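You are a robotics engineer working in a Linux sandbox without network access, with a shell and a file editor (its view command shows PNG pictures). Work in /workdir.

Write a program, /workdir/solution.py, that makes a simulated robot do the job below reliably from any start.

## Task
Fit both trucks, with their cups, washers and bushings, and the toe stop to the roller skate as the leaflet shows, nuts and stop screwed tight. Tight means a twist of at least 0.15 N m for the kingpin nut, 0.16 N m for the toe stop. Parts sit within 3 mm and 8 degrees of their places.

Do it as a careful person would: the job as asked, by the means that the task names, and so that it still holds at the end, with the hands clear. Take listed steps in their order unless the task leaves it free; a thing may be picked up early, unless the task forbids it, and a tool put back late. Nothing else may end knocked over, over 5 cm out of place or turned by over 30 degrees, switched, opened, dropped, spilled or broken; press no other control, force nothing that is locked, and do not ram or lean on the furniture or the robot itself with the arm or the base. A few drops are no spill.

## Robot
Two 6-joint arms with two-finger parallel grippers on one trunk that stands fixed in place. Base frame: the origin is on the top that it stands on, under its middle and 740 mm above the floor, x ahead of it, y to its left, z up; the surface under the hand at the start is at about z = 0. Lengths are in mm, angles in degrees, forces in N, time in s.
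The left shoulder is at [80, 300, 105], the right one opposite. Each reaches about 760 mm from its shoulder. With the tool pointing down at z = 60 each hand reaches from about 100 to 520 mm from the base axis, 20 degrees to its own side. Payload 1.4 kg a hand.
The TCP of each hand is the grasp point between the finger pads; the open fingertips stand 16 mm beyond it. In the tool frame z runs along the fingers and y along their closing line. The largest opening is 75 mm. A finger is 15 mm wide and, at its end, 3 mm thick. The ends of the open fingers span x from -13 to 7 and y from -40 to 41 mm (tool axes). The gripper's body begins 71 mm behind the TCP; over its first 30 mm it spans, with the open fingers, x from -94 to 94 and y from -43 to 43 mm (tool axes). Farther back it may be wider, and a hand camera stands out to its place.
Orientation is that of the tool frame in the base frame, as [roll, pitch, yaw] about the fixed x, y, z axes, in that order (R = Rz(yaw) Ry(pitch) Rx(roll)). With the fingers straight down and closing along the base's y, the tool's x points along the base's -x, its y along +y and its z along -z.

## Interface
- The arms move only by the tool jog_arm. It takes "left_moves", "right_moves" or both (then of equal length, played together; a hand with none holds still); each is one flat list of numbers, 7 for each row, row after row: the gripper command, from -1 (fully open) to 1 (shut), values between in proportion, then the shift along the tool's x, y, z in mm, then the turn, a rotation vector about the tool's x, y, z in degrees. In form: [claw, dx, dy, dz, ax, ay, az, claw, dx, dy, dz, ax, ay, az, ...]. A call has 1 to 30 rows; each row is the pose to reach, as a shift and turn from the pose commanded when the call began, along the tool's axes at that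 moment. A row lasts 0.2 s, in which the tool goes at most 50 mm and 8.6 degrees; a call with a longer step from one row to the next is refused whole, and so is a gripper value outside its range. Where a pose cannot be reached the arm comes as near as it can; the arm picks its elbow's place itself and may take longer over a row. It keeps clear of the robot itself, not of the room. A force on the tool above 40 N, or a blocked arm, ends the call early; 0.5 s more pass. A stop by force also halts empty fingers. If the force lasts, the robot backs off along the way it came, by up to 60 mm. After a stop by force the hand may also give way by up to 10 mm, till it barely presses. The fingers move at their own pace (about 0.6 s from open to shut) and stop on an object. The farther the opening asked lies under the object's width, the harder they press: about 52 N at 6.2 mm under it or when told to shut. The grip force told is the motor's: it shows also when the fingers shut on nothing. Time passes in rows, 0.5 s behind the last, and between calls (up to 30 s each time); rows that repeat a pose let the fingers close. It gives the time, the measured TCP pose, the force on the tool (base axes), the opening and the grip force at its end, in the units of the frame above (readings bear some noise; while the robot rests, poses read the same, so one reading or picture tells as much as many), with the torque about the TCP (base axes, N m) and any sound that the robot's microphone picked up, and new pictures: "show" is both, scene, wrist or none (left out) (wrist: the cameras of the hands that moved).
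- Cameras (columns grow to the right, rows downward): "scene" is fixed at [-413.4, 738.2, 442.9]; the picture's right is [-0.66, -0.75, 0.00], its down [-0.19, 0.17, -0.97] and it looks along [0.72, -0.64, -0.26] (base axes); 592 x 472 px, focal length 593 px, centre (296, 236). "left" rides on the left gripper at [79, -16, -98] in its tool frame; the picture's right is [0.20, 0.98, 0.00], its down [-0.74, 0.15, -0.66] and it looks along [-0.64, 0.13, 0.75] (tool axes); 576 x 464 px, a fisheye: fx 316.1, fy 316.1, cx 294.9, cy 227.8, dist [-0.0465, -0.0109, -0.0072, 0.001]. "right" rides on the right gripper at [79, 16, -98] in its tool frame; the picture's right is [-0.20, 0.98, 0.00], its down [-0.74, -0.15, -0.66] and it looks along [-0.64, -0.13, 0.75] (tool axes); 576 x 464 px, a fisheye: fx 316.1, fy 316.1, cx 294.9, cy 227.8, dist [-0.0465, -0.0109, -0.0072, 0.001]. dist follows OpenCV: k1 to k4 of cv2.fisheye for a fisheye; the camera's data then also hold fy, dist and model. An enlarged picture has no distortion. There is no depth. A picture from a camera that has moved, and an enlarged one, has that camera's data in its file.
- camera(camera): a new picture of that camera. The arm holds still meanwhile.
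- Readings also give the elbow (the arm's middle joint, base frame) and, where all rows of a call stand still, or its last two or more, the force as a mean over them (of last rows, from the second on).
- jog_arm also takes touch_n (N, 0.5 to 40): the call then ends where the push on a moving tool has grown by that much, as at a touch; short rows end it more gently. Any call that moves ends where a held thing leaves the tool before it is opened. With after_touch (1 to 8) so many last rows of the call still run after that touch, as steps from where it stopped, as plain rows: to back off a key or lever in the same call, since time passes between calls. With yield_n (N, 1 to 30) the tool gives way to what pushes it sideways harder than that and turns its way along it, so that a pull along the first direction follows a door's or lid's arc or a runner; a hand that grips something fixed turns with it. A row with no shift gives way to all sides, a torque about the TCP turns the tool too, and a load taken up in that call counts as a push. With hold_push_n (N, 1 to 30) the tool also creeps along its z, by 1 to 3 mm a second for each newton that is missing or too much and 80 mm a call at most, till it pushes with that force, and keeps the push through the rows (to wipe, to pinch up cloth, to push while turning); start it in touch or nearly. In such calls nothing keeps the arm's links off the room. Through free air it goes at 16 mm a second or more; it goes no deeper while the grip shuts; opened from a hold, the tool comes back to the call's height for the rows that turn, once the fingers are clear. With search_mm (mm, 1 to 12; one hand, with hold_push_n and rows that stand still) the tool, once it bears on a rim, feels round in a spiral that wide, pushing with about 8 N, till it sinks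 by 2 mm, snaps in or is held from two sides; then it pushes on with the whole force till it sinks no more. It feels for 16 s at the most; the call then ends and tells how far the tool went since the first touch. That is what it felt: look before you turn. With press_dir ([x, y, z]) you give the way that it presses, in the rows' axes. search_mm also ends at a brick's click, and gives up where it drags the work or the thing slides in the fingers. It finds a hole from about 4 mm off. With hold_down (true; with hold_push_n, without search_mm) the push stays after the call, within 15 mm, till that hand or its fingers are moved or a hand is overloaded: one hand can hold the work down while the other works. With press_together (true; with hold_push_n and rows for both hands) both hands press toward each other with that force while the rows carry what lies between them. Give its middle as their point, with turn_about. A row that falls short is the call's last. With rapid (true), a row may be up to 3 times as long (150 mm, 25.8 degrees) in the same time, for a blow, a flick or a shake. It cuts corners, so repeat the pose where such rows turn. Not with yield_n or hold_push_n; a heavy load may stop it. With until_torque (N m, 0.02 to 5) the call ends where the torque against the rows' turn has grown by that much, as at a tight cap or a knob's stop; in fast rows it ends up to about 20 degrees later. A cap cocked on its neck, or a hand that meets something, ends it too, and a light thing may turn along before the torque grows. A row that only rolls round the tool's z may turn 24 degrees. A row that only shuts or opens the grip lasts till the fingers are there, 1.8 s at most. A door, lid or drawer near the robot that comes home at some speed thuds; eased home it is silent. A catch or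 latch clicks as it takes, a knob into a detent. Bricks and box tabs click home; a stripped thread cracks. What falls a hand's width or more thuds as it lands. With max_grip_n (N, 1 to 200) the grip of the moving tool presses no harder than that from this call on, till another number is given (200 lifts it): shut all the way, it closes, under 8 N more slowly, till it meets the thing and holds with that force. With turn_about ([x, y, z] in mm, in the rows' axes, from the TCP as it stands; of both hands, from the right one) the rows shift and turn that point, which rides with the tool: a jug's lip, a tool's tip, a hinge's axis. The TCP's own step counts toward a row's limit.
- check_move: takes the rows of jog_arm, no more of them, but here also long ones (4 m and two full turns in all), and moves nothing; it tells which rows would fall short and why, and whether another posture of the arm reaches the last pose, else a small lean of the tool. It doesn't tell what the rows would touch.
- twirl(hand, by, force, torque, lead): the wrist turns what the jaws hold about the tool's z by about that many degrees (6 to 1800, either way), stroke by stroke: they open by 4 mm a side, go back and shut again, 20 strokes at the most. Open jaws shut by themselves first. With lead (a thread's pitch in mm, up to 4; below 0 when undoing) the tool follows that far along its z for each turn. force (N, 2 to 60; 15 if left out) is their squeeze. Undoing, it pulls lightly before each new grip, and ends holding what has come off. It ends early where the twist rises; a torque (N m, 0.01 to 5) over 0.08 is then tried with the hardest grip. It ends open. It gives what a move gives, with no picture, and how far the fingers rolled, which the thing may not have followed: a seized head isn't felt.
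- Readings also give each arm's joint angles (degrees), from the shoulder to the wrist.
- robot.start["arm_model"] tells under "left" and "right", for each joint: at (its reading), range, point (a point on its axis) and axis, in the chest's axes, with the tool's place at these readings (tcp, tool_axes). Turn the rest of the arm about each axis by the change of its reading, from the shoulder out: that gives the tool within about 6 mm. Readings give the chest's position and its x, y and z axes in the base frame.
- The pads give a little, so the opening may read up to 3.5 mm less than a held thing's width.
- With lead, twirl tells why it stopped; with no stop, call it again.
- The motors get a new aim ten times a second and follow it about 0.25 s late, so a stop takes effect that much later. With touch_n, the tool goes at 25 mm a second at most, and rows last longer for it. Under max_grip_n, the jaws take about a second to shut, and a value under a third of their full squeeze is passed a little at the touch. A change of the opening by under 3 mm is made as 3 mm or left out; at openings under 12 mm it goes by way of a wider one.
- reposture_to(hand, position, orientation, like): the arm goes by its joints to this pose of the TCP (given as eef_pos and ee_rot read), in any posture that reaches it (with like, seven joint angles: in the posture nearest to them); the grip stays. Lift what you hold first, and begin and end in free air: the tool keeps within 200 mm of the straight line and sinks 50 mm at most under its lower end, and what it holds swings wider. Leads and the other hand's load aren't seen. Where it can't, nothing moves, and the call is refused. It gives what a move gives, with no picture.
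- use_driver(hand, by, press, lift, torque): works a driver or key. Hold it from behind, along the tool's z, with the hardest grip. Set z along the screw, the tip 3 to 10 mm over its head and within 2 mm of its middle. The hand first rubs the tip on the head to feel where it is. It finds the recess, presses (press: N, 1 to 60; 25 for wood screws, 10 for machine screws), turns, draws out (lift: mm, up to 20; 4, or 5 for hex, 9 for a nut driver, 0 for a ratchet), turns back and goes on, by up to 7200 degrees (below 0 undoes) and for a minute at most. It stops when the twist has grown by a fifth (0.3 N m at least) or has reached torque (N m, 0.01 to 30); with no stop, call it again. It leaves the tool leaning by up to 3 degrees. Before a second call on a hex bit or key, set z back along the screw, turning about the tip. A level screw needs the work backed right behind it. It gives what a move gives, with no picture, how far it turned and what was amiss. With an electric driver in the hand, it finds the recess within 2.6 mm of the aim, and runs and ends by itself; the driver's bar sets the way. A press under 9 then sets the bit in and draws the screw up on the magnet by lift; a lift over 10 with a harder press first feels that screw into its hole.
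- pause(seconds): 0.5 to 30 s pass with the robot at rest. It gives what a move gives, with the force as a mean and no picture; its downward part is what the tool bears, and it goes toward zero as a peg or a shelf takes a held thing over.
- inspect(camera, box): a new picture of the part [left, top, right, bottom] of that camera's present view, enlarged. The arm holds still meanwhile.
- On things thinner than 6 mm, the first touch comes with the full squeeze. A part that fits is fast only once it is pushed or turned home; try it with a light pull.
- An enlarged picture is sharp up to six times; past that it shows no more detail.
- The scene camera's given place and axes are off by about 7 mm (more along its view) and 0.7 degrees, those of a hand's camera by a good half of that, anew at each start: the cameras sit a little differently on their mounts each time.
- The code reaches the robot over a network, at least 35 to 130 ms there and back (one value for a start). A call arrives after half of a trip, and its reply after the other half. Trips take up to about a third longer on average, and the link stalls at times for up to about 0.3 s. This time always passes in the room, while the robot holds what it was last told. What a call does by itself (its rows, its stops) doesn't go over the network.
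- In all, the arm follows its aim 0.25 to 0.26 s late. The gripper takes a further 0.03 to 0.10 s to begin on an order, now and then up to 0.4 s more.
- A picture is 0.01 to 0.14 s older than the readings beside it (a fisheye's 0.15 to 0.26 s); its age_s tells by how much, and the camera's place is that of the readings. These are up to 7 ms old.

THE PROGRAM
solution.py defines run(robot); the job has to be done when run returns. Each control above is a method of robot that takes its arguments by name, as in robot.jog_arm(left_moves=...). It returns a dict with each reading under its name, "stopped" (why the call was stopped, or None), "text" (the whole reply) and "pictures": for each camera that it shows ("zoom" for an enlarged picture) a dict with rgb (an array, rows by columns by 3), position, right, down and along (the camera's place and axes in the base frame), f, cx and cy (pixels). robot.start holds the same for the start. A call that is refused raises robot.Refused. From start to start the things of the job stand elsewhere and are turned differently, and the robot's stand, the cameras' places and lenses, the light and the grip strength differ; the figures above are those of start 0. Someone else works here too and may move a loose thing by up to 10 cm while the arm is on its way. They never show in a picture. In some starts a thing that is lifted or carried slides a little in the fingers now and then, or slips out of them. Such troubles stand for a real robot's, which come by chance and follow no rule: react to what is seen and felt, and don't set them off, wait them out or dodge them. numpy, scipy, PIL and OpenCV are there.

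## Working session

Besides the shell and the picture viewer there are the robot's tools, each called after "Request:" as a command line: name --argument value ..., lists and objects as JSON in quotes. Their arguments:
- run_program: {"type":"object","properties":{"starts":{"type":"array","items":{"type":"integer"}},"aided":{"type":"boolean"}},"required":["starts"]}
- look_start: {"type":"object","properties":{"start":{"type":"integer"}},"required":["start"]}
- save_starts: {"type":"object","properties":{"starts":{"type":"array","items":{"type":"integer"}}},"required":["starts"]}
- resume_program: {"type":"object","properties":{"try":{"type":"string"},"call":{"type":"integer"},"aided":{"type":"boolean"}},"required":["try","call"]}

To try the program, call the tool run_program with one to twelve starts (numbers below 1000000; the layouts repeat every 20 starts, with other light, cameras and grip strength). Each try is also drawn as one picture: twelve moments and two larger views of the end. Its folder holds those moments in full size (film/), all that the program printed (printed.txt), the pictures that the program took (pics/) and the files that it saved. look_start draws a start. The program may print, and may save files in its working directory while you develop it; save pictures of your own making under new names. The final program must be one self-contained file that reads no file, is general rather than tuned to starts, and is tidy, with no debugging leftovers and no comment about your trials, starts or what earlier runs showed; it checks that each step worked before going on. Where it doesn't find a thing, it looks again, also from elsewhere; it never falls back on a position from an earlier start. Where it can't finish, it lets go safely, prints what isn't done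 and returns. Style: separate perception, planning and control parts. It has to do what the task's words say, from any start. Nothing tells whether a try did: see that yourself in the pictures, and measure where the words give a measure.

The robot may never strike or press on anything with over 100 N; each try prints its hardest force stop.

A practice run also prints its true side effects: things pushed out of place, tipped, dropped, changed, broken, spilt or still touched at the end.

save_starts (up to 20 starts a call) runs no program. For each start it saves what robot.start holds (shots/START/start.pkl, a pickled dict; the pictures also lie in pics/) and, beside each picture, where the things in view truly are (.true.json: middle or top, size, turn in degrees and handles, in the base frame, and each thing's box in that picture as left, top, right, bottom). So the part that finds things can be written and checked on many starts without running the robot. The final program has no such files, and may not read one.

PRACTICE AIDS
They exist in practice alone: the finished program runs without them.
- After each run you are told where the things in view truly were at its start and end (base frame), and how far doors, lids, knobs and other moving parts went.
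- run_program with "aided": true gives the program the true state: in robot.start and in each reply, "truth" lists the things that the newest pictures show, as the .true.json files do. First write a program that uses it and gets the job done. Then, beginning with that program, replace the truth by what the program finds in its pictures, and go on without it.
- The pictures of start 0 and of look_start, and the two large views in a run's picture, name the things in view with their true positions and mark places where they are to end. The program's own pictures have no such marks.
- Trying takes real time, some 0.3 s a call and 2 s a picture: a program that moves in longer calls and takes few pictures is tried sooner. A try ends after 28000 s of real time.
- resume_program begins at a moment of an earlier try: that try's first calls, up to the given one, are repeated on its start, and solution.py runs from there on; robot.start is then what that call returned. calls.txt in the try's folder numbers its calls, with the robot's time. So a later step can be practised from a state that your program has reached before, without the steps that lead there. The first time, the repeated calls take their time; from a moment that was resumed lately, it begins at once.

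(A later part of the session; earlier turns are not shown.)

```bash
cd /workdir && cat src/j_job.py
```

```text
SQUEEZE = {CUP: 25, WASHER: 25, BUSHING: 20, TRUCK: 200, NUT: 200, STOP: 25}
PITCH, TIGHT = 1.25, 0.24


class Fitter:
    """Takes parts, brings them to the skate and screws them on."""

    def __init__(self, robot):
        self.world = World(robot.start)
        self.planner = Planner(self.world)
        self.rig = Rig(robot, self.world, self.planner)
        self.scout = Scout(self.world, self.planner, self.rig)
        self.hold = Hold()

    def approach(self, hold, opening=None):
        """Brings the hand to LIFT over a hold, and has a look."""
        arm, T = hold.arm, hold.pose @ hold.grip.pose
        postures = arm.solve(np.array([raised(T, LIFT, way_out(T)), T]))
        self.rig.make_way(arm, postures)
        self.rig.travel(arm, postures[0], opening)
        arm.lag = np.zeros(6)
        self.scout.look(arm)

    def pick(self, part, hold):
        arm, rig, grip = hold.arm, self.rig, hold.grip
        part.frame.T, self.hold = hold.pose, hold
        self.approach(hold, hold.opening)
        for high, low, pace in ((LIFT, 20, 14), (20, 0, 4)):
            self.scout.confirm(arm, part, high == LIFT)
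            part.frame.T = nearest_twin(part.kind, part.frame.T, hold.pose)
            T = part.frame.T @ grip.pose
            if not self.planner.still_free(hold, part, T):
                raise Trouble(f"something is in the way of a {part.kind.name}")
            rig.slide(arm, T, high, low, pace, way_out(T))
            rig.trim(arm, raised(T, low, way_out(T)), 1.0)
        rig.grip(arm, 0, max_grip_n=SQUEEZE[part.kind])
        part.attach(arm.tool)
        arm.held, part.frame.T[1, 3] = part, inverse(grip.pose)[1, 3]
        self.check_grip(arm)
        rig.slide(arm, T, 0, 20, 7, way_out(T))
        rig.slide(arm, T, 20, LIFT, 16, way_out(T))
        self.check_grip(arm)

    def check_grip(self, arm):
        if not -5 < arm.gap - self.hold.grip.width < 2.5:
            raise Trouble(f"the {arm.name} hand doesn't hold a {arm.held.kind.name} as it should")

    def let_go(self, arm, opening):
        part, arm.held = arm.held, None
        part.attach(None)
        self.rig.grip(arm, opening)
        return part

    def put_down(self, hold):
        arm, part, T = hold.arm, hold.arm.held, hold.pose @ hold.grip.pose
        self.approach(hold)
        self.check_grip(arm)
        lowest = [(place_beads(P, part.kind.beads)[:, 2] - part.kind.beads[:, 3]).min() for P in (hold.pose, T @ part.frame.T)]
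        T = raised(T, max(lowest[0] - lowest[1], 0))
        self.rig.slide(arm, T, LIFT, 12, 14, way_out(T))
        self.rig.trim(arm, raised(T, 12, way_out(T)), 1.5)
        self.rig.slide(arm, T, 12, -0.5, 3, way_out(T))
        self.let_go(arm, hold.opening).frame.T = hold.pose
        self.rig.slide(arm, T, 0, LIFT, 10, way_out(T))
        self.scout.look(arm)
        self.scout.confirm(arm, part, True)

    def fetch(self, seat):
        """Takes up a part in a grip that suits its seat, if need be after laying it down otherwise."""
        kind, world = seat.kind, self.world
        for _ in range(4):
            self.scout.search(lambda: world.missing(kind) <= 0, 6)
            if not self.scout.search(lambda: world.loose(kind), 14):
                self.scout.start_afresh(150)
                raise Trouble(f"no {kind.name} is to be found")
            parts = sorted(world.loose(kind), key=lambda part: norm(part.centre - seat.pose[:3, 3]))
            if norm(parts[0].centre - seat.pose[:3, 3]) < 50:
                parts = parts[:1]
            elif kind is TRUCK:
                parts = [max(parts, key=lambda part: part.centre[1] * seat.pose[1, 3])]
            part, hold = self.planner.fetching(parts, seat)
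            if not hold:
                self.scout.lose(part)
                raise Trouble(f"no {kind.name} can be reached")
            self.pick(part, hold)
            if hold.then.grip is None:
                return hold.arm
            self.put_down(hold.then)
        raise Trouble(f"a {kind.name} can't be turned the right way")

    def measure(self, arms, part, seat, sweep_mm, heights=()):
        """Fits a part in the hand or on the skate, also trying these heights; gives the arms that see it."""
        middle = (part.centre + (*seat.pose[:2, 3], SKATE[2, 3] + 12)) / 2
        views = {arm: self.rig.close_up(arm, middle, 70 if part.kind is TRUCK else 48) for arm in arms}
        if part.frame.parent:
            R = block_diag(*[part.frame.T[:3, :3]] * 2)
            part.frame.expect(part.frame.T, R.T @ np.diag(np.square([3, 6, 3, 2, 1, 2])) @ R)
        else:
            part.doubt(3, 2, 1, 2.5)
        before = part.frame.T
        guesses = [before] + [nearest_twin(part.kind, seat.at(height), before) for height in heights]
        for sweep in (sweep_mm, 14):
            supports = self.world.find_at_skate(part, views, sweep, guesses)
            seeing = [arm for arm, support in supports.items() if support > 0.28]
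            if seeing or not supports:
                break
            part.frame.T, guesses = before, [before]
            for arm in arms:
                arm.refresh()
        return seeing

    def watch(self, arm, seat, T):
        """Brings the other hand's camera to where it sees this one work at a seat; gives the arms that look on."""
        other = self.world.other(arm)
        postures = arm.solve(raised(T, np.array([[seat.release], [seat.entry + 15]])))
        spots = seat.at(seat.entry + 6)[:3, 3] + [7 * heading(a) + EZ * z for a in range(0, 360, 60) for z in (-18, -2)]
        scene = [entry for entry in self.world.scene() if other.tool not in entry[1].chain()]
        for _ in range(4):
            q = self.planner.watching(other, postures, scene, spots, spots.mean(0) - arm.camera.world[:3, 3])
            with contextlib.suppress(Trouble):
                if q is not None:
                    self.rig.travel(other, q, WIDE_OPEN)
                    if other in self.measure([arm, other], arm.held, seat, 6):
                        return [arm, other]
            self.check_grip(arm)
        self.measure([arm], arm.held, seat, 6)
        return [arm]

    @staticmethod
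    def seated_tool(part, seat, near):
        """The tool's pose, as near to a given one as may be, at which the part that it holds is in its seat."""
        return nearest_twin(part.kind, seat.pose, near @ part.frame.T) @ inverse(part.frame.T)

    @staticmethod
    def offset(part, seat):
        """How far a part is beside its seat, and how far over it."""
        return norm((part.centre - seat.pose[:3, 3])[:2]), part.centre[2] - seat.pose[2, 3]

    def enter(self, arms, seat, T):
        """Lines the held part up by sight and lowers it onto its pin or into its hole.

        Gives the tool's pose for the seated part, and how far over that the tool has stopped.
        """
        arm, part, rig = arms[0], arms[0].held, self.rig
        inside, depth = (2, 0.8) if part.kind is CUP else (max(seat.release, seat.entry - 7), 2.5)
        for _ in range(3):
            for look in range(5):
                T = self.seated_tool(part, seat, T)
                if not self.planner.fits_at(arm, seat, T):
                    raise Trouble(f"the {seat.name} has slipped in the hand")
                rig.settle(arm, raised(T, seat.entry + 3))
                self.check_grip(arm)
                if not self.measure(arms, part, seat, 0):
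                    raise Trouble(f"the {seat.name} isn't to be seen in the hand")
                if self.offset(part, seat)[0] < 0.6 + 0.05 * look and part.axis[2] > 0.998:
                    break
            T = self.seated_tool(part, seat, T)
            rig.slide(arm, T, seat.entry + 3, inside, 2)
            self.check_grip(arm)
            self.measure(arms, part, seat, 7)
            beside, over = self.offset(part, seat)
            if beside < 2.5 and over < seat.entry - depth:
                return T, inside
            rig.slide(arm, T, inside, seat.entry + 10)
            self.measure(arms, part, seat, 6)
        raise Trouble(f"the {seat.name} doesn't go on")

    def aim_pivot(self, arms, seat, T, height):
        """Lowers a truck on its pin till its pivot is just over the cup, and lines these two up."""
        arm, part, over_cup = arms[0], arms[0].held, 16
        self.rig.slide(arm, T, height, over_cup, 3)
        for _ in range(3):
            self.measure(arms, part, seat, 0)
            T = self.seated_tool(part, seat, T)
            if norm((apply(part.frame.world, PIVOT) - apply(seat.pose, PIVOT))[:2]) < 1:
                break
            self.rig.trim(arm, raised(T, over_cup), 0.3)
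        return T, over_cup

    def twist_in(self, arm, seat, T):
        """Turns a cup to and fro in the mouth of its socket, pushing ever harder, till it has sunk."""
        mouth, level, angles = seat.entry - 2, arm.tool.T[2, 3], np.linspace(0, CUP_TWIST, 16)
        self.rig.make_way(arm, self.arc(arm, seat, T, angles[::5]))
        for push, part_turn in zip((6, 6, 10, 10, 16, 16, 24, 24), np.tile(np.r_[angles, angles[::-1]], 2).reshape(8, -1)):
            postures = self.arc(arm, seat, raised(T, mouth - 2), part_turn)
            self.rig.follow(arm, [q + overshoot(arm.side, q, -push * EZ) for q in postures])
            self.rig.follow(arm, [arm.q + overshoot(arm.side, arm.q, -EZ)])
            if arm.tool.T[2, 3] < min(level - 4.2, T[2, 3] + 2) or arm.tool.T[2, 3] < T[2, 3] + 0.7:
                break
        return turn(-EZ * part_turn[-1], seat.pose[:3, 3]) @ T

    def place(self, arm, seat):
        part, rig, width = arm.held, self.rig, self.hold.grip.width
        plan = self.planner.placing(arm, inverse(part.frame.T), width, seat, 3) or self.hold.then
        T = plan.pose @ inverse(part.frame.T)
        rig.travel(arm, arm.solve(raised(T, seat.entry + 15)))
        arm.lag = np.zeros(6)
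        rig.settle(arm, raised(T, seat.entry + 12))
        arms = self.watch(arm, seat, T)
        T, height = self.enter(arms, seat, T)
        if part.kind is TRUCK:
            T, height = self.aim_pivot(arms, seat, T, height)
        if part.kind is CUP:
            T, arms = self.twist_in(arm, seat, T), [arm]
        elif height > seat.release:
            rig.slide(arm, T, height, seat.release, 3)
        if seat.threaded:
            angle = max(self.planner.swing(arm, seat, T, width + 7)[0][len(BEARINGS) // 2], 0)
            postures = self.arc(arm, seat, raised(T, seat.release + 1), np.arange(0, angle + 1, 6))
            rig.make_way(arm, postures[::3])
            rig.follow(arm, postures)
            T, arms = turn(-EZ * angle, seat.pose[:3, 3]) @ T, [arm]
        self.let_go(arm, width + 7)
        part.frame.T = nearest_twin(part.kind, seat.at((seat.release + 3) * seat.threaded), part.frame.T)
        rig.slide(arm, T, seat.release, seat.entry + 15, 8)
        self.check_seat(arms, part, seat)

    def check_seat(self, arms, part, seat):
        """Marks a part that was let go as seated, if it is seen there."""
        if not self.measure(arms, part, seat, 3, np.arange(5, seat.entry + 1, 6)):
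            self.scout.lose(part)
            raise Trouble(f"the {seat.name} isn't in its place")
        beside, over = self.offset(part, seat)
        if beside > 3 or over > (2.8 if part.kind in (CUP, TRUCK) else seat.entry - 2):
            raise Trouble(f"the {seat.name} doesn't sit right")
        part.seat = seat

    @staticmethod
    def arc(arm, seat, T, angles):
        """Postures that take the tool clockwise round a seat."""
        return list(arm.solve(np.array([turn(-EZ * angle, seat.pose[:3, 3]) @ T for angle in angles])))

    def stroke(self, arm, seat, T, angle, limit=None):
        """Opens, goes back to the pose T, grips and turns: at once, or step by step till the twist passes a limit.

        Gives the twist at its end.
        """
        eased = 0.5 - 0.5 * np.cos(np.linspace(0.5, np.pi - 0.5, 8)) / np.cos(0.5)
        back = -rotvec(arm.tool.T[:3, :3] @ T[:3, :3].T)[2] * eased[::-1]
        ahead = np.zeros(3) if limit else angle * eased
        stop = self.rig.play(arm, self.arc(arm, seat, T, np.r_[back, ahead]),
                             [2 * seat.kind.radius + 13] * len(back) + [0] * len(ahead),
                             rapid=True, max_grip_n=SQUEEZE[seat.kind])
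        for reached in np.arange(12, angle + 1, 12):
            if limit and not stop and (reached == 12 or arm.torque[2] < limit):
                stop = self.rig.play(arm, self.arc(arm, seat, T, [reached - 6, reached]))
        if stop or abs(arm.gap + 1 - 2 * seat.kind.radius) > 4:
            raise Trouble(f"the {seat.name} couldn't be turned: {stop or 'the fingers missed it'}")
        return arm.torque[2]

    def tighten(self, part):
        """Screws a part down in quick strokes, then in slow ones until two in a row meet the twist asked for."""
        seat, rig = part.seat, self.rig
        angle, arm, T = self.planner.screwing(seat)
        if angle < 30:
            raise Trouble(f"there is no room to turn the {seat.name}")
        height, advance = self.offset(part, seat)[1], PITCH * angle / 360
        rig.make_way(arm, self.arc(arm, seat, raised(T, height), np.linspace(0, angle, 5)))
        rig.travel(arm, arm.solve(raised(T, height + 30)), 2 * seat.kind.radius + 13)
        arm.lag, drags, met, former = np.zeros(6), [0.07], [], np.inf
        self.measure([arm], part, seat, 3)
        rig.slide(arm, T, height + 30, height, 8)
        while met[-2:] != [True, True]:
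            self.measure([arm], part, seat, 2)
            height = max(self.offset(part, seat)[1], -0.5)
            if height > former - 0.5 or len(met) > 14:
                raise Trouble(f"the {seat.name} doesn't get tight")
            count = 0 if any(met) else min(int((height - 0.6) / advance), 8)
            former = height if count > 5 else np.inf
            for _ in range(count):
                height -= advance
                drags.append(self.stroke(arm, seat, raised(T, height), angle))
            if count < 4:
                limit = np.median(drags) + TIGHT
                met.append(self.stroke(arm, seat, raised(T, height), angle, limit) >= limit)
            part.frame.T = nearest_twin(part.kind, seat.at(height), part.frame.T)
        rig.grip(arm, 2 * seat.kind.radius + 13, 1)
        rig.slide(arm, arm.tool.T, 0, 35, 8)
        self.measure([arm], part, seat, 2)
        if self.offset(part, seat)[1] > 2.5:
            raise Trouble(f"the {seat.name} jams before it is down")

    def recover(self):
        """Puts down what is held, or gives it up for lost, and lifts the hands clear."""
        for arm in self.world.arms:
            part = arm.held
            if part and (arm.gap < self.hold.grip.width - 5 and arm.gap < 2 or arm.tool.T[2, 3] < 55):
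                self.scout.lose(self.let_go(arm, self.hold.opening))
            elif not part and arm.opening == 0:
                self.rig.grip(arm, arm.gap + 10)
            with contextlib.suppress(Trouble):
                self.rig.rise(arm)
        for arm in self.world.arms:
            if arm.held:
                leaves = (self.planner.leaving(arm, arm.held, self.hold.grip, T) for T in self.planner.rests(arm.held)[:60])
                self.put_down(min(filter(None, leaves), default=self.hold))

    def fit(self, seat):
        """Does one step of the leaflet, with fresh attempts after troubles."""
        self.planner.failed = []
        for attempt in range(8):
            try:
                if attempt:
                    self.recover()
                if not any(part.seat is seat for part in self.world.parts):
                    self.place(self.fetch(seat), seat)
                if seat.threaded:
                    self.tighten(next(part for part in self.world.parts if part.seat is seat))
                return
            except Trouble as trouble:
                print(f"Fitting the {seat.name}: {trouble}.")
                self.planner.failed += filter(None, [self.hold])
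        raise Trouble(f"the {seat.name} couldn't be fitted")

    def withdraw(self):
        with contextlib.suppress(Trouble):
            self.recover()
        for arm in 2 * self.world.arms:
            with contextlib.suppress(Trouble):
                self.rig.make_way(arm, arm.q)


def run(robot):
    fitter, steps = Fitter(robot), seats()
    try:
        fitter.scout.find_board(robot.start)
        fitter.scout.search(lambda: fitter.world.missing(*KIT) <= 0, 14)
        while steps:
            fitter.fit(steps[0])
            steps.pop(0)
    except Trouble as trouble:
        print(f"Stopping, as {trouble}.")
    fitter.withdraw()
    print("Not done: " + ", ".join(seat.name for seat in steps) + "." if steps else "All parts are fitted and tight.")
```

```bash
cd /workdir && cat src/g_plan.py src/i_scout.py
```

```text
class Seat:
    """Where a part is to end. Over its `pose`, the part first meets the skate at the height `entry`
    and is let go at the height `release`."""

    def __init__(self, name, kind, base, height, entry, release):
        self.name, self.kind, self.pose = name, kind, base @ shift(EZ * height)
        self.entry, self.release = entry - height, release - height
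        self.threaded = kind in (NUT, STOP)

    def at(self, height):
        return shift(EZ * height) @ self.pose


def seats():
    """The leaflet's steps, in their order."""
    axles = [pin @ turn(EZ * yaw) for pin, yaw in zip(PINS, (90, -90))]
    layers = [("cup", CUP, SOCKETS, 7.9, SOCKET_TOP + 7.9, 7.4),
              ("lower washer", WASHER, PINS, 5.2, PIN_TOP + 1.2, 30),
              ("lower bushing", BUSHING, PINS, 12.4, PIN_TOP + 6, 30),
              ("truck", TRUCK, axles, 21, PIN_TOP + 2.6, 20),
              ("upper bushing", BUSHING, PINS, 29.6, PIN_TOP + 6, 44),
              ("upper washer", WASHER, PINS, 36.8, PIN_TOP + 1.2, 45),
              ("nut", NUT, PINS, 43.5, PIN_TOP + 5.5, 48.1)]
    return [Seat(f"{end} {name}", kind, base, *heights) for name, kind, bases, *heights in layers
            for end, base in zip(("rear", "front"), bases)] + [Seat("toe stop", STOP, BOSS, 29.1, BOSS_TOP + 19, 31.1)]


LEANS = np.array([-75, -60, -45, -30, -15, 0, 12, 22, 28, 34, 40, 46, 53, 62, 75, 88])
BEARINGS = np.arange(-180, 180, 6)
LIFT, CUP_TWIST = 85.0, 48
OVERVIEW = np.array([0, -30, 110, 84, 85, 0.0])
PARKINGS = np.array([(swing, lean, 95 - lean / 2, 75, 90, 0.0) for swing in (-10, -30, -55) for lean in (0, -30)])


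class Grip:
    """The tool's pose in a part's frame. The pads are over `spot`, and the fingertips as low as it is."""

    def __init__(self, spot, bearing, lean, width, cost, roll=0):
        T = pose(aim(bearing, lean, roll)) @ shift(-PAD)
        self.pose = shift(spot - EZ * apply(T, TIP_CORNERS)[:, 2].min()) @ T
        self.lean, self.width, self.cost = lean, width, cost


@functools.cache
def grips(kind):
    """The ways to hold a part, cheapest first. Round parts take these turned about z as well."""
    if kind is TRUCK:
        found = [Grip((x, 0, -4), 180, lean, 15, abs(lean - 58) / 20)
                 for lean, x in ((44, 41.8), (50, 41.7), (56, 41.5), (64, 41.1), (75, 40.3), (88, 39))]
        found += [Grip((27.6, 0, 3.6), bearing, lean, 23, 1 + abs(lean - 38) / 20)
                  for lean in LEANS[abs(LEANS) < 50] for bearing in (-90, 90)]
    else:
        offsets = ((0, 0), (0, 2), (-3, 0), (3, 0)) + ((0, 5.3),) * (kind is WASHER)
        found = [Grip((x, 0, kind.grip_floor + z), 0, lean, 2 * kind.radius, (abs(x) + z) / 3 + abs(lean - 38) / 20)
                 for lean in LEANS for x, z in offsets]
        if not kind.two_sided:
            found += [Grip((0, 0, kind.half - 12), 0, lean, 2 * kind.radius, 4) for lean in range(120, 241, 15)]
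        if kind is not STOP:
            found += [Grip((0, 0, 0), 0, 90, 2 * kind.half, 5, roll) for roll in (-90, 90)]
    return sorted(found, key=lambda grip: grip.cost)


class Hold:
    """A way for an arm to take or leave a part whose `pose` is turned so that the grip applies to it."""

    def __init__(self, cost=np.inf, arm=None, pose=None, grip=None, opening=None, then=None):
        self.cost, self.arm, self.pose, self.grip, self.opening, self.then = cost, arm, pose, grip, opening, then

    def __lt__(self, other):
        return self.cost < other.cost

    def __bool__(self):
        return self.arm is not None


def spins(kind, degrees=BEARINGS):
    return ORIGIN[None] if kind is TRUCK else pose(rot(np.asarray(degrees)[:, None] * EZ))


def swings(cost):
    """How far one can turn clockwise from each of BEARINGS before the cost is infinite."""
    angles = np.full(len(cost), -6)
    for i in np.tile(np.flatnonzero(np.isfinite(cost)), 2):
        angles[i] = angles[i - 1] + 6
    return angles


def raised(T, height, way=EZ):
    return shift(way * height) @ T


def way_out(T):
    """The most upward direction that is square to the line on which the fingers close."""
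    closing = T[..., :3, 1]
    return unit(EZ - closing * closing[..., 2:])


class Planner:
    """Chooses grips, postures and viewpoints, shunning holds like those that have `failed`."""

    def __init__(self, world):
        self.world, self.rng = world, np.random.default_rng(0)
        self.failed = []

    def space(self, arm, gap=None, target=None, at=None, other=None, wary=False, parts=True):
        """`target` is a part that the fingers may touch, put `at` a pose; `other` are postures of the other arm."""
        obstacles = FIXTURES + [CLUTTER] * wary
        for part in self.world.parts:
            if part is target:
                obstacles += [(at @ T, half) for T, half in part.kind.guards if at is not None]
            elif not part.frame.parent and (parts or part.seat):
                obstacles += [(part.frame.T @ T, half) for T, half in part.kind.bulk]
        return Space(arm, obstacles, () if other is None else self.world.other(arm).body(other), gap)

    @staticmethod
    def strain(space, stages, leeway=0.0):
        """What it costs to take the tool through poses of shape (stages, choices, 4, 4); infinite where it can't."""
        stages = np.array(stages)
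        cost, ends = np.full(stages.shape[1], np.inf), stages[[0, -1]]
        alive = np.flatnonzero(slack(backward(space.arm.side, inverse(space.base) @ ends)).min(0) > -3)
        if len(alive):
            gaps = space.hand_clearance(stages[:, alive].reshape(-1, 4, 4), 2.0)
            alive = alive[gaps.reshape(len(stages), -1).min(0) > 0.3 - leeway]
        if len(alive):
            T = ends[:, alive].reshape(-1, 4, 4)
            q = space.arm.solve(T, 2)
            room, gaps = slack(q), space.arm_clearance(q)
            each = ramp(room, 13, 3) + ramp(gaps, 20, 3) + 2 * ramp(space.things.clearance(T, space.hand, 10.0), 10, 0)
            each += ramp(space.arm.side * (space.base[1, 3] - T[:, 1, 3]), 0, 150)
            cost[alive] = np.where((room > 4.5 - leeway) & (gaps > 4 - leeway), each, np.inf).reshape(2, -1).sum(0)
        return cost

    def placing(self, arm, in_part, width, seat, leeway=0.0):
        """How best to bring a part to its seat with the tool at the pose `in_part`."""
        space = self.space(arm, parts=False)
        space.hand = hand_beads(arm.side, width + 6)
        poses = seat.pose @ spins(seat.kind)
        cost = self.strain(space, [raised(poses @ in_part, h) for h in (seat.release, seat.entry, seat.entry + 15)], leeway)
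        if seat.threaded:
            cost = np.where(swings(cost) >= 24, cost / 2 + 80 / np.clip(swings(cost), 1, 90), np.inf)
        else:
            cost = np.where(swings(cost) >= CUP_TWIST * (seat.kind is CUP), cost, np.inf)
            cost += np.abs(arm.solve(poses @ in_part)[:, 4] - 90) / 30
        return Hold(cost.min(), arm, poses[cost.argmin()]) if np.isfinite(cost.min()) else Hold()

    def swing(self, arm, seat, T, opening):
        """For the tool's pose T at a seat, turned by each of BEARINGS, how far it can swing clockwise."""
        space = self.space(arm, parts=False)
        space.hand = hand_beads(arm.side, opening)
        poses = seat.pose @ spins(seat.kind) @ inverse(seat.pose) @ T
        return swings(self.strain(space, [raised(poses, h) for h in (0, 8)], -0.7)), poses

    def screwing(self, seat):
        """The longest stroke at a seat, as its angle, the arm, and the tool's pose at its start."""
        options = []
        for arm, lean in itertools.product(self.world.arms, (46, 52, 58)):
            grip = Grip((0, 0, seat.kind.grip_floor), 0, lean, 2 * seat.kind.radius, 0)
            angles, poses = self.swing(arm, seat, seat.pose @ grip.pose, grip.width + 13)
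            options.append((angles.max() - abs(lean - 52), min(angles.max(), 114), arm, poses[angles.argmax()]))
        return max(options, key=lambda option: option[0])[1:]

    def holding(self, space, kind, T, grip, limit=np.inf):
        """The cheapest way, under a limit, to have the fingers round a part that lies at T."""
        faces = [T @ turn(EX * flip) for flip in (0, 180)[:1 + kind.two_sided]]
        poses = np.concatenate([T @ spins(kind, np.arctan2(T[2, 1], T[2, 0]) / DEG + BEARINGS[::2]) for T in faces])
        tools = poses @ grip.pose
        level = (np.abs(tools[:, 2, 1]) < 0.55) & (tools[:, 2, 2] < -0.3)
        poses, tools, best = poses[level], tools[level], Hold(limit)
        for margin, extra in ((14, 0), (7, 1.5)):
            if len(tools) and grip.cost + extra < best.cost:
                space.hand = hand_beads(space.arm.side, grip.width + margin)
                cost = self.strain(space, [raised(tools, h, way_out(tools)) for h in (0, 6, 12, 20, 35, 55, LIFT)])
                cost += 6 * np.abs(tools[:, 2, 1]) + grip.cost + extra
                for hold in self.failed:
                    cost += 2 * (hold.arm is space.arm) * ramp(norm(to_twist(inverse(hold.pose @ hold.grip.pose) @ tools)), 60, 0)
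                best = min(best, Hold(cost.min(), space.arm, poses[cost.argmin()], grip, grip.width + margin))
        return best or Hold()

    def still_free(self, hold, part, T):
        """Whether the hand can still go down to the pose T round a part that has been measured anew."""
        space = self.space(hold.arm, hold.opening, part, part.frame.T)
        return space.things.clearance(raised(T, np.arange(0, LIFT, 8)[:, None], way_out(T)), space.hand).min() > -2

    def fits_at(self, arm, seat, T):
        """Whether the hand has room to come down to a seat with the pose T."""
        space = self.space(arm, parts=False)
        space.hand = hand_beads(arm.side, arm.gap)
        return np.isfinite(self.strain(space, [raised(T[None], h) for h in (seat.release, seat.entry + 10)], 4)[0])

    def picking(self, part, T, onward):
        """The cheapest way to take a part from the pose T, where `onward(arm, grip)` is the hold that follows."""
        best = Hold()
        for arm in self.world.arms:
            space = self.space(arm, target=part, at=T)
            for grip in grips(part.kind):
                then = grip.cost < best.cost and onward(arm, grip)
                hold = then and self.holding(space, part.kind, T, grip, best.cost - then.cost)
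                if hold:
                    best, hold.then, hold.cost = hold, then, hold.cost + then.cost
        return best

    def rests(self, part, side=0):
        """Poses, in no order, in which a part can lie on free and even ground; on one side only, if given."""
        kind, count = part.kind, 1500
        places = self.rng.uniform((-200, -450, 0), (110, 450, 0), (count, 3))
        places[:, 2] = floor_level(places)
        if kind is TRUCK:
            lying = np.array([shift(EZ * 27) @ turn(-EY * 26) @ shift(-AXLE[:3, 3])])
        else:
            axes = {WASHER: [EZ], STOP: [EX, unit(EX - EZ / 4), unit(EX - EZ / 4), -EZ]}.get(kind, [EZ, EX, unit(EX - EZ / 4)])
            lying = np.array([pose(rot_onto(EZ, axis), EZ * kind.drop(axis)) for axis in axes])
        poses = pose(rot(self.rng.uniform(0, 360, (count, 1)) * EZ), places) @ lying[np.arange(count) % len(lying)]
        around = place_beads(poses, kind.beads)[:, :, None] + 35 * heading(np.arange(0, 360, 45))
        even = (floor_level(around) == places[:, 2, None, None]).all((1, 2)) & (places[:, 1] * side > -60)
        room = self.space(self.world.arms[0], target=part).things.clearance(poses, kind.beads)
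        return poses[even & (room > (10 if kind is TRUCK else 25))]

    def leaving(self, arm, part, grip, T):
        return self.holding(self.space(arm, target=part, at=T), part.kind, T, grip)

    def detour(self, part, seat, to_seat):
        """A way to move a part to where it is easier to take; failing that, to turn it as far as may be."""
        takes = sorted(filter(None, (self.leaving(arm, part, grip, part.frame.T)
                                     for arm in self.world.arms for grip in grips(part.kind))))
        takes = list({(take.arm, take.grip.lean, take.grip.pose[:3, 1].round().tobytes()): take for take in takes[::-1]}.values())
        found, rests = [], self.rests(part, np.sign(seat.pose[1, 3]) * (part.kind is TRUCK))[:150]

        def moves(T, extra):
            leaves = ((take, self.leaving(take.arm, part, take.grip, T)) for take in takes)
            return min((Hold(take.cost + leave.cost + extra, take.arm, take.pose, take.grip, take.opening, leave)
                        for take, leave in leaves if leave), default=Hold())

        for T in rests:
            onward = takes and len(found) < 6 and self.picking(part, T, to_seat)
            found += filter(None, [onward and moves(T, onward.cost)])
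        if not found:
            found = [moves(T, 400 - norm(rotvec(T[:3, :3].T @ part.frame.T[:3, :3])) * (part.kind is TRUCK) - 50 * T[2, 2])
                     for T in rests[:30]]
        return min(filter(None, found), default=Hold())

    def fetching(self, parts, seat):
        """The part to take and the hold for it. The hold that follows is at the seat if it has no grip."""
        to_seat = functools.cache(lambda arm, grip: self.placing(arm, grip.pose, grip.width, seat))
        options = [(self.picking(part, part.frame.T, to_seat), part) for part in parts]
        for part in parts:
            if min(hold for hold, _ in options).cost > 100:
                options.append((self.detour(part, seat, to_seat), part))
        return min(options, key=lambda option: option[0])[::-1]

    def viewpoints(self, space, target, elevations, distances, count=4000):
        """Free postures in which the arm's camera has the target beside its fingers, and the camera's poses."""
        arm, draw = space.arm, lambda low, high: self.rng.uniform(low, high, (count, 1))
        R = rot(draw(0, 360) * EZ) @ rot((90 + draw(*elevations)) * EY)
        eyes = target - R[:, :, 2] * draw(*distances)
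        cameras = pose(R @ rot(draw(0, 360) * EZ) @ rot(draw(-18, 18) * EY - draw(17, 26) * EX), eyes)
        T = cameras @ inverse(arm.camera.T)
        chosen = np.flatnonzero(slack(backward(arm.side, inverse(space.base) @ T)) > 3)[:300]
        if not len(chosen):
            return np.zeros((0, 6)), cameras[:0]
        q = arm.solve(T[chosen])
        free = (slack(q) > 3) & (space.clearance(q) > 18)
        return q[free], cameras[chosen][free]

    def parking(self, arm, worker_postures):
        gaps = self.space(arm, other=worker_postures, wary=True).clearance(PARKINGS)
        return PARKINGS[np.minimum(gaps, 25).argmax()]

    def searching(self, arm, points, interest):
        """The posture, high over whatever may lie about, that shows the most of interest, and how much that is."""
        space = self.space(arm, other=self.world.other(arm).q, wary=True)
        likely = points[self.rng.choice(len(points), 4000, p=interest / interest.sum())]
        q, cameras = self.viewpoints(space, likely, (30, 90), (230, 420))
        if not len(q):
            return None, 0.0
        gains = self.world.view_quality(arm, cameras, likely[:300]).mean(1) / (1 + norm(q - arm.q) / 400)
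        return q[gains.argmax()], gains.max()

    def watching(self, arm, worker_postures, scene, spots, across):
        """A posture from which the arm sees these spots, as nearly square to `across` as it can."""
        target = spots.mean(0)
        q, cameras = self.viewpoints(self.space(arm, other=worker_postures), target, (8, 40), (150, 250), 8000)
        solids, costs = solids_of(scene), []
        for eye in cameras[:, :3, 3]:
            depth, which = cast_rays(solids, eye, unit(spots - eye))
            hidden = depth < norm(spots - eye) - [22 * (solids[i][0].paint != "finger") for i in which]
            sight = unit(target - eye)
            costs.append(8 * hidden.mean() + 4 * (unit(sight[:2]) @ unit(across[:2])) ** 2 + 3 * abs(sight[2] + 0.35)
                         + norm(target - eye) / 100)
        return q[np.argmin(costs)] if costs else None


GROUND = np.stack(np.meshgrid(np.arange(-400, 361, 20), np.arange(-560, 561, 20), 15.0), -1).reshape(-1, 3)
PAINTS = {"pink": (STOP,), "yellow": (BUSHING,), "steel": (CUP, WASHER)}
LOOKALIKES = {STOP: (TRUCK,), BUSHING: (NUT,)}


class Scout:
    """Looks for the board and the parts. `interest` tells where on the GROUND it still pays to look."""

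    def __init__(self, world, planner, rig):
        self.world, self.planner, self.rig = world, planner, rig
        self.start_afresh(50)

    def start_afresh(self, spread_mm):
        self.interest = np.exp(-norm(np.maximum(np.abs(GROUND[:, :2]) - MAT_HALF - 20, 0)) / spread_mm)
        self.dismissed = []

    def find_board(self, start):
        world, rig = self.world, self.rig
        nominal = {arm: arm.camera.T for arm in world.arms}
        for arm in world.arms:
            world.find_mount(arm, [Picture(start["pictures"][arm.name], arm.camera)], nominal[arm])
        for swing in (0, 12, -12):
            for arm in world.arms:
                rig.follow(arm, [OVERVIEW + (swing, 0, 0, 0, 0, 0)] * 2)
            pictures = {arm: rig.picture(arm) for arm in world.arms}
            if world.find_board(pictures) > 300:
                break
        else:
            raise Trouble("the board isn't to be seen")
        for arm, picture in pictures.items():
            world.find_cast(arm, picture)
            world.find_mount(arm, [rig.close_up(arm, arm.tool.T[:3, 3], 50), picture], nominal[arm])
            world.find_hand(arm, picture)
            world.find_cast(arm, picture)
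        for arm, picture in pictures.items():
            self.notice(arm, picture)

    def look(self, arm):
        picture = self.rig.picture(arm)
        self.world.find_hand(arm, picture)
        self.notice(arm, picture)

    def search(self, found, views):
        """Looks round from up to so many places until found()."""
        for _ in range(views):
            if found():
                break
            options = [(*self.planner.searching(arm, GROUND, self.interest), arm) for arm in self.world.arms]
            q, gain, arm = max(options, key=lambda option: option[1])
            if gain > 0:
                with contextlib.suppress(Trouble):
                    self.rig.travel(arm, q, WIDE_OPEN)
                    self.look(arm)
        return found()

    def suspect(self, place, spread_mm):
        self.interest = np.maximum(self.interest, np.exp(-norm((GROUND - place)[:, :2]) / spread_mm))

    def lose(self, part):
        self.suspect(part.centre, 120)
        self.world.parts.remove(part)
        self.dismissed = []

    def notice(self, arm, picture):
        """Strikes off the parts that a picture shows to be gone, and looks closely at what is new in it."""
        world, spotter = self.world, Spotter(self.world, picture)
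        if spotter.gone:
            for part in spotter.gone:
                self.lose(part)
            spotter = Spotter(world, picture)
        self.interest *= 1 - 0.9 * world.view_quality(arm, [arm.camera.world], GROUND)[0]
        if world.missing(WASHER) > 0:
            self.check_pegs(arm)
        for paint, kinds in PAINTS.items():
            if paint == "steel" and world.missing(*kinds) > 0:
                spotter = Spotter(world, picture)
            for place, area in spotter.spots(paint):
                if any(part.covers(place) for part in world.parts):
                    continue
                axle, share = spotter.axle(place) if paint == "pink" else (None, 0)
                if share > 0.62:
                    view = self.rig.close_up(arm, axle[:3, 3], 100)
                    self.adopt(view, place, *identify_truck(world.scene(), view, axle))
                elif area < (2200 if paint == "pink" else 1100) and self.worth_a_look(place, kinds):
                    view = self.rig.close_up(arm, place, 45)
                    self.adopt(view, place, *identify_round(world.scene(), view, place, kinds))

    def worth_a_look(self, place, kinds):
        looks = sum(norm(place - other) < 20 for other in self.dismissed)
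        return looks < ((0, 2) if CUP in kinds else (1, 4))[self.world.missing(*kinds, *LOOKALIKES.get(kinds[0], ())) > 0]

    def check_pegs(self, arm):
        places = np.array(WASHER_PEGS)[:, :3, 3] + EZ * 23.2
        for place, quality in zip(places, self.world.view_quality(arm, [arm.camera.world], places)[0]):
            if quality > 0.3 and not any(part.covers(place) for part in self.world.parts):
                if self.worth_a_look(place, PAINTS["steel"]):
                    view = self.rig.close_up(arm, place, 35)
                    self.adopt(view, place, *best_match(self.world.scene(), view, [Part(WASHER, shift(place))], 8, (2, 2, 4, 1)))

    def adopt(self, view, place, part, support):
        if support < (0.5 if part.kind is WASHER else 0.42):
            self.dismissed.append(place)
            if part.kind not in PAINTS["steel"]:
                self.suspect(place, 30)
            return
        for other in self.world.loose(*KIT):
            if norm(other.centre - part.centre) < 12 or (other.kind is part.kind and other.covers(part.centre)):
                self.world.parts.remove(other)
        self.world.parts.append(part)
        self.classify(part, view)

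    def classify(self, part, view):
        if part.kind in (NUT, BUSHING):
            part.facets.append(facets(self.world.scene(), view, part))
            self.world.sort_rings()

    def confirm(self, arm, part, afresh):
        """Fits a loose part from close by; raises Trouble if it isn't what and where it was thought to be."""
        world, kind, before = self.world, part.kind, part.frame.T
        if part not in world.parts:
            raise Trouble(f"a {kind.name} was moved")
        view = self.rig.close_up(arm, part.centre, 90 if kind is TRUCK else kind.radius + 24)
        part.doubt(*((3, 3, 4, 2) if kind is TRUCK else (1.5, 1.5, 4, 1)))
        support = world.find_part(part, [view], 8)
        if afresh and part.centre[2] < 60:
            scene = world.scene(part)
            other, rival = (identify_truck(scene, view, part.frame.T @ shift(AXLE[:3, 3])) if kind is TRUCK else
                            identify_round(scene, view, part.centre, [kind]))
            if rival > max(support + 0.04, 0.42):
                part.frame.T, support = nearest_twin(kind, other.frame.T, before), rival
        if support < (0.36 if afresh else 0.22):
            self.lose(part)
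            raise Trouble(f"a {kind.name} was moved")
        self.classify(part, view)
        change = to_twist(inverse(before) @ part.frame.T)
        if part.kind is not kind or norm(change[:3]) > 8 or norm(change[3:]) > 8:
            raise Trouble(f"a {kind.name} lies otherwise than it seemed")
```

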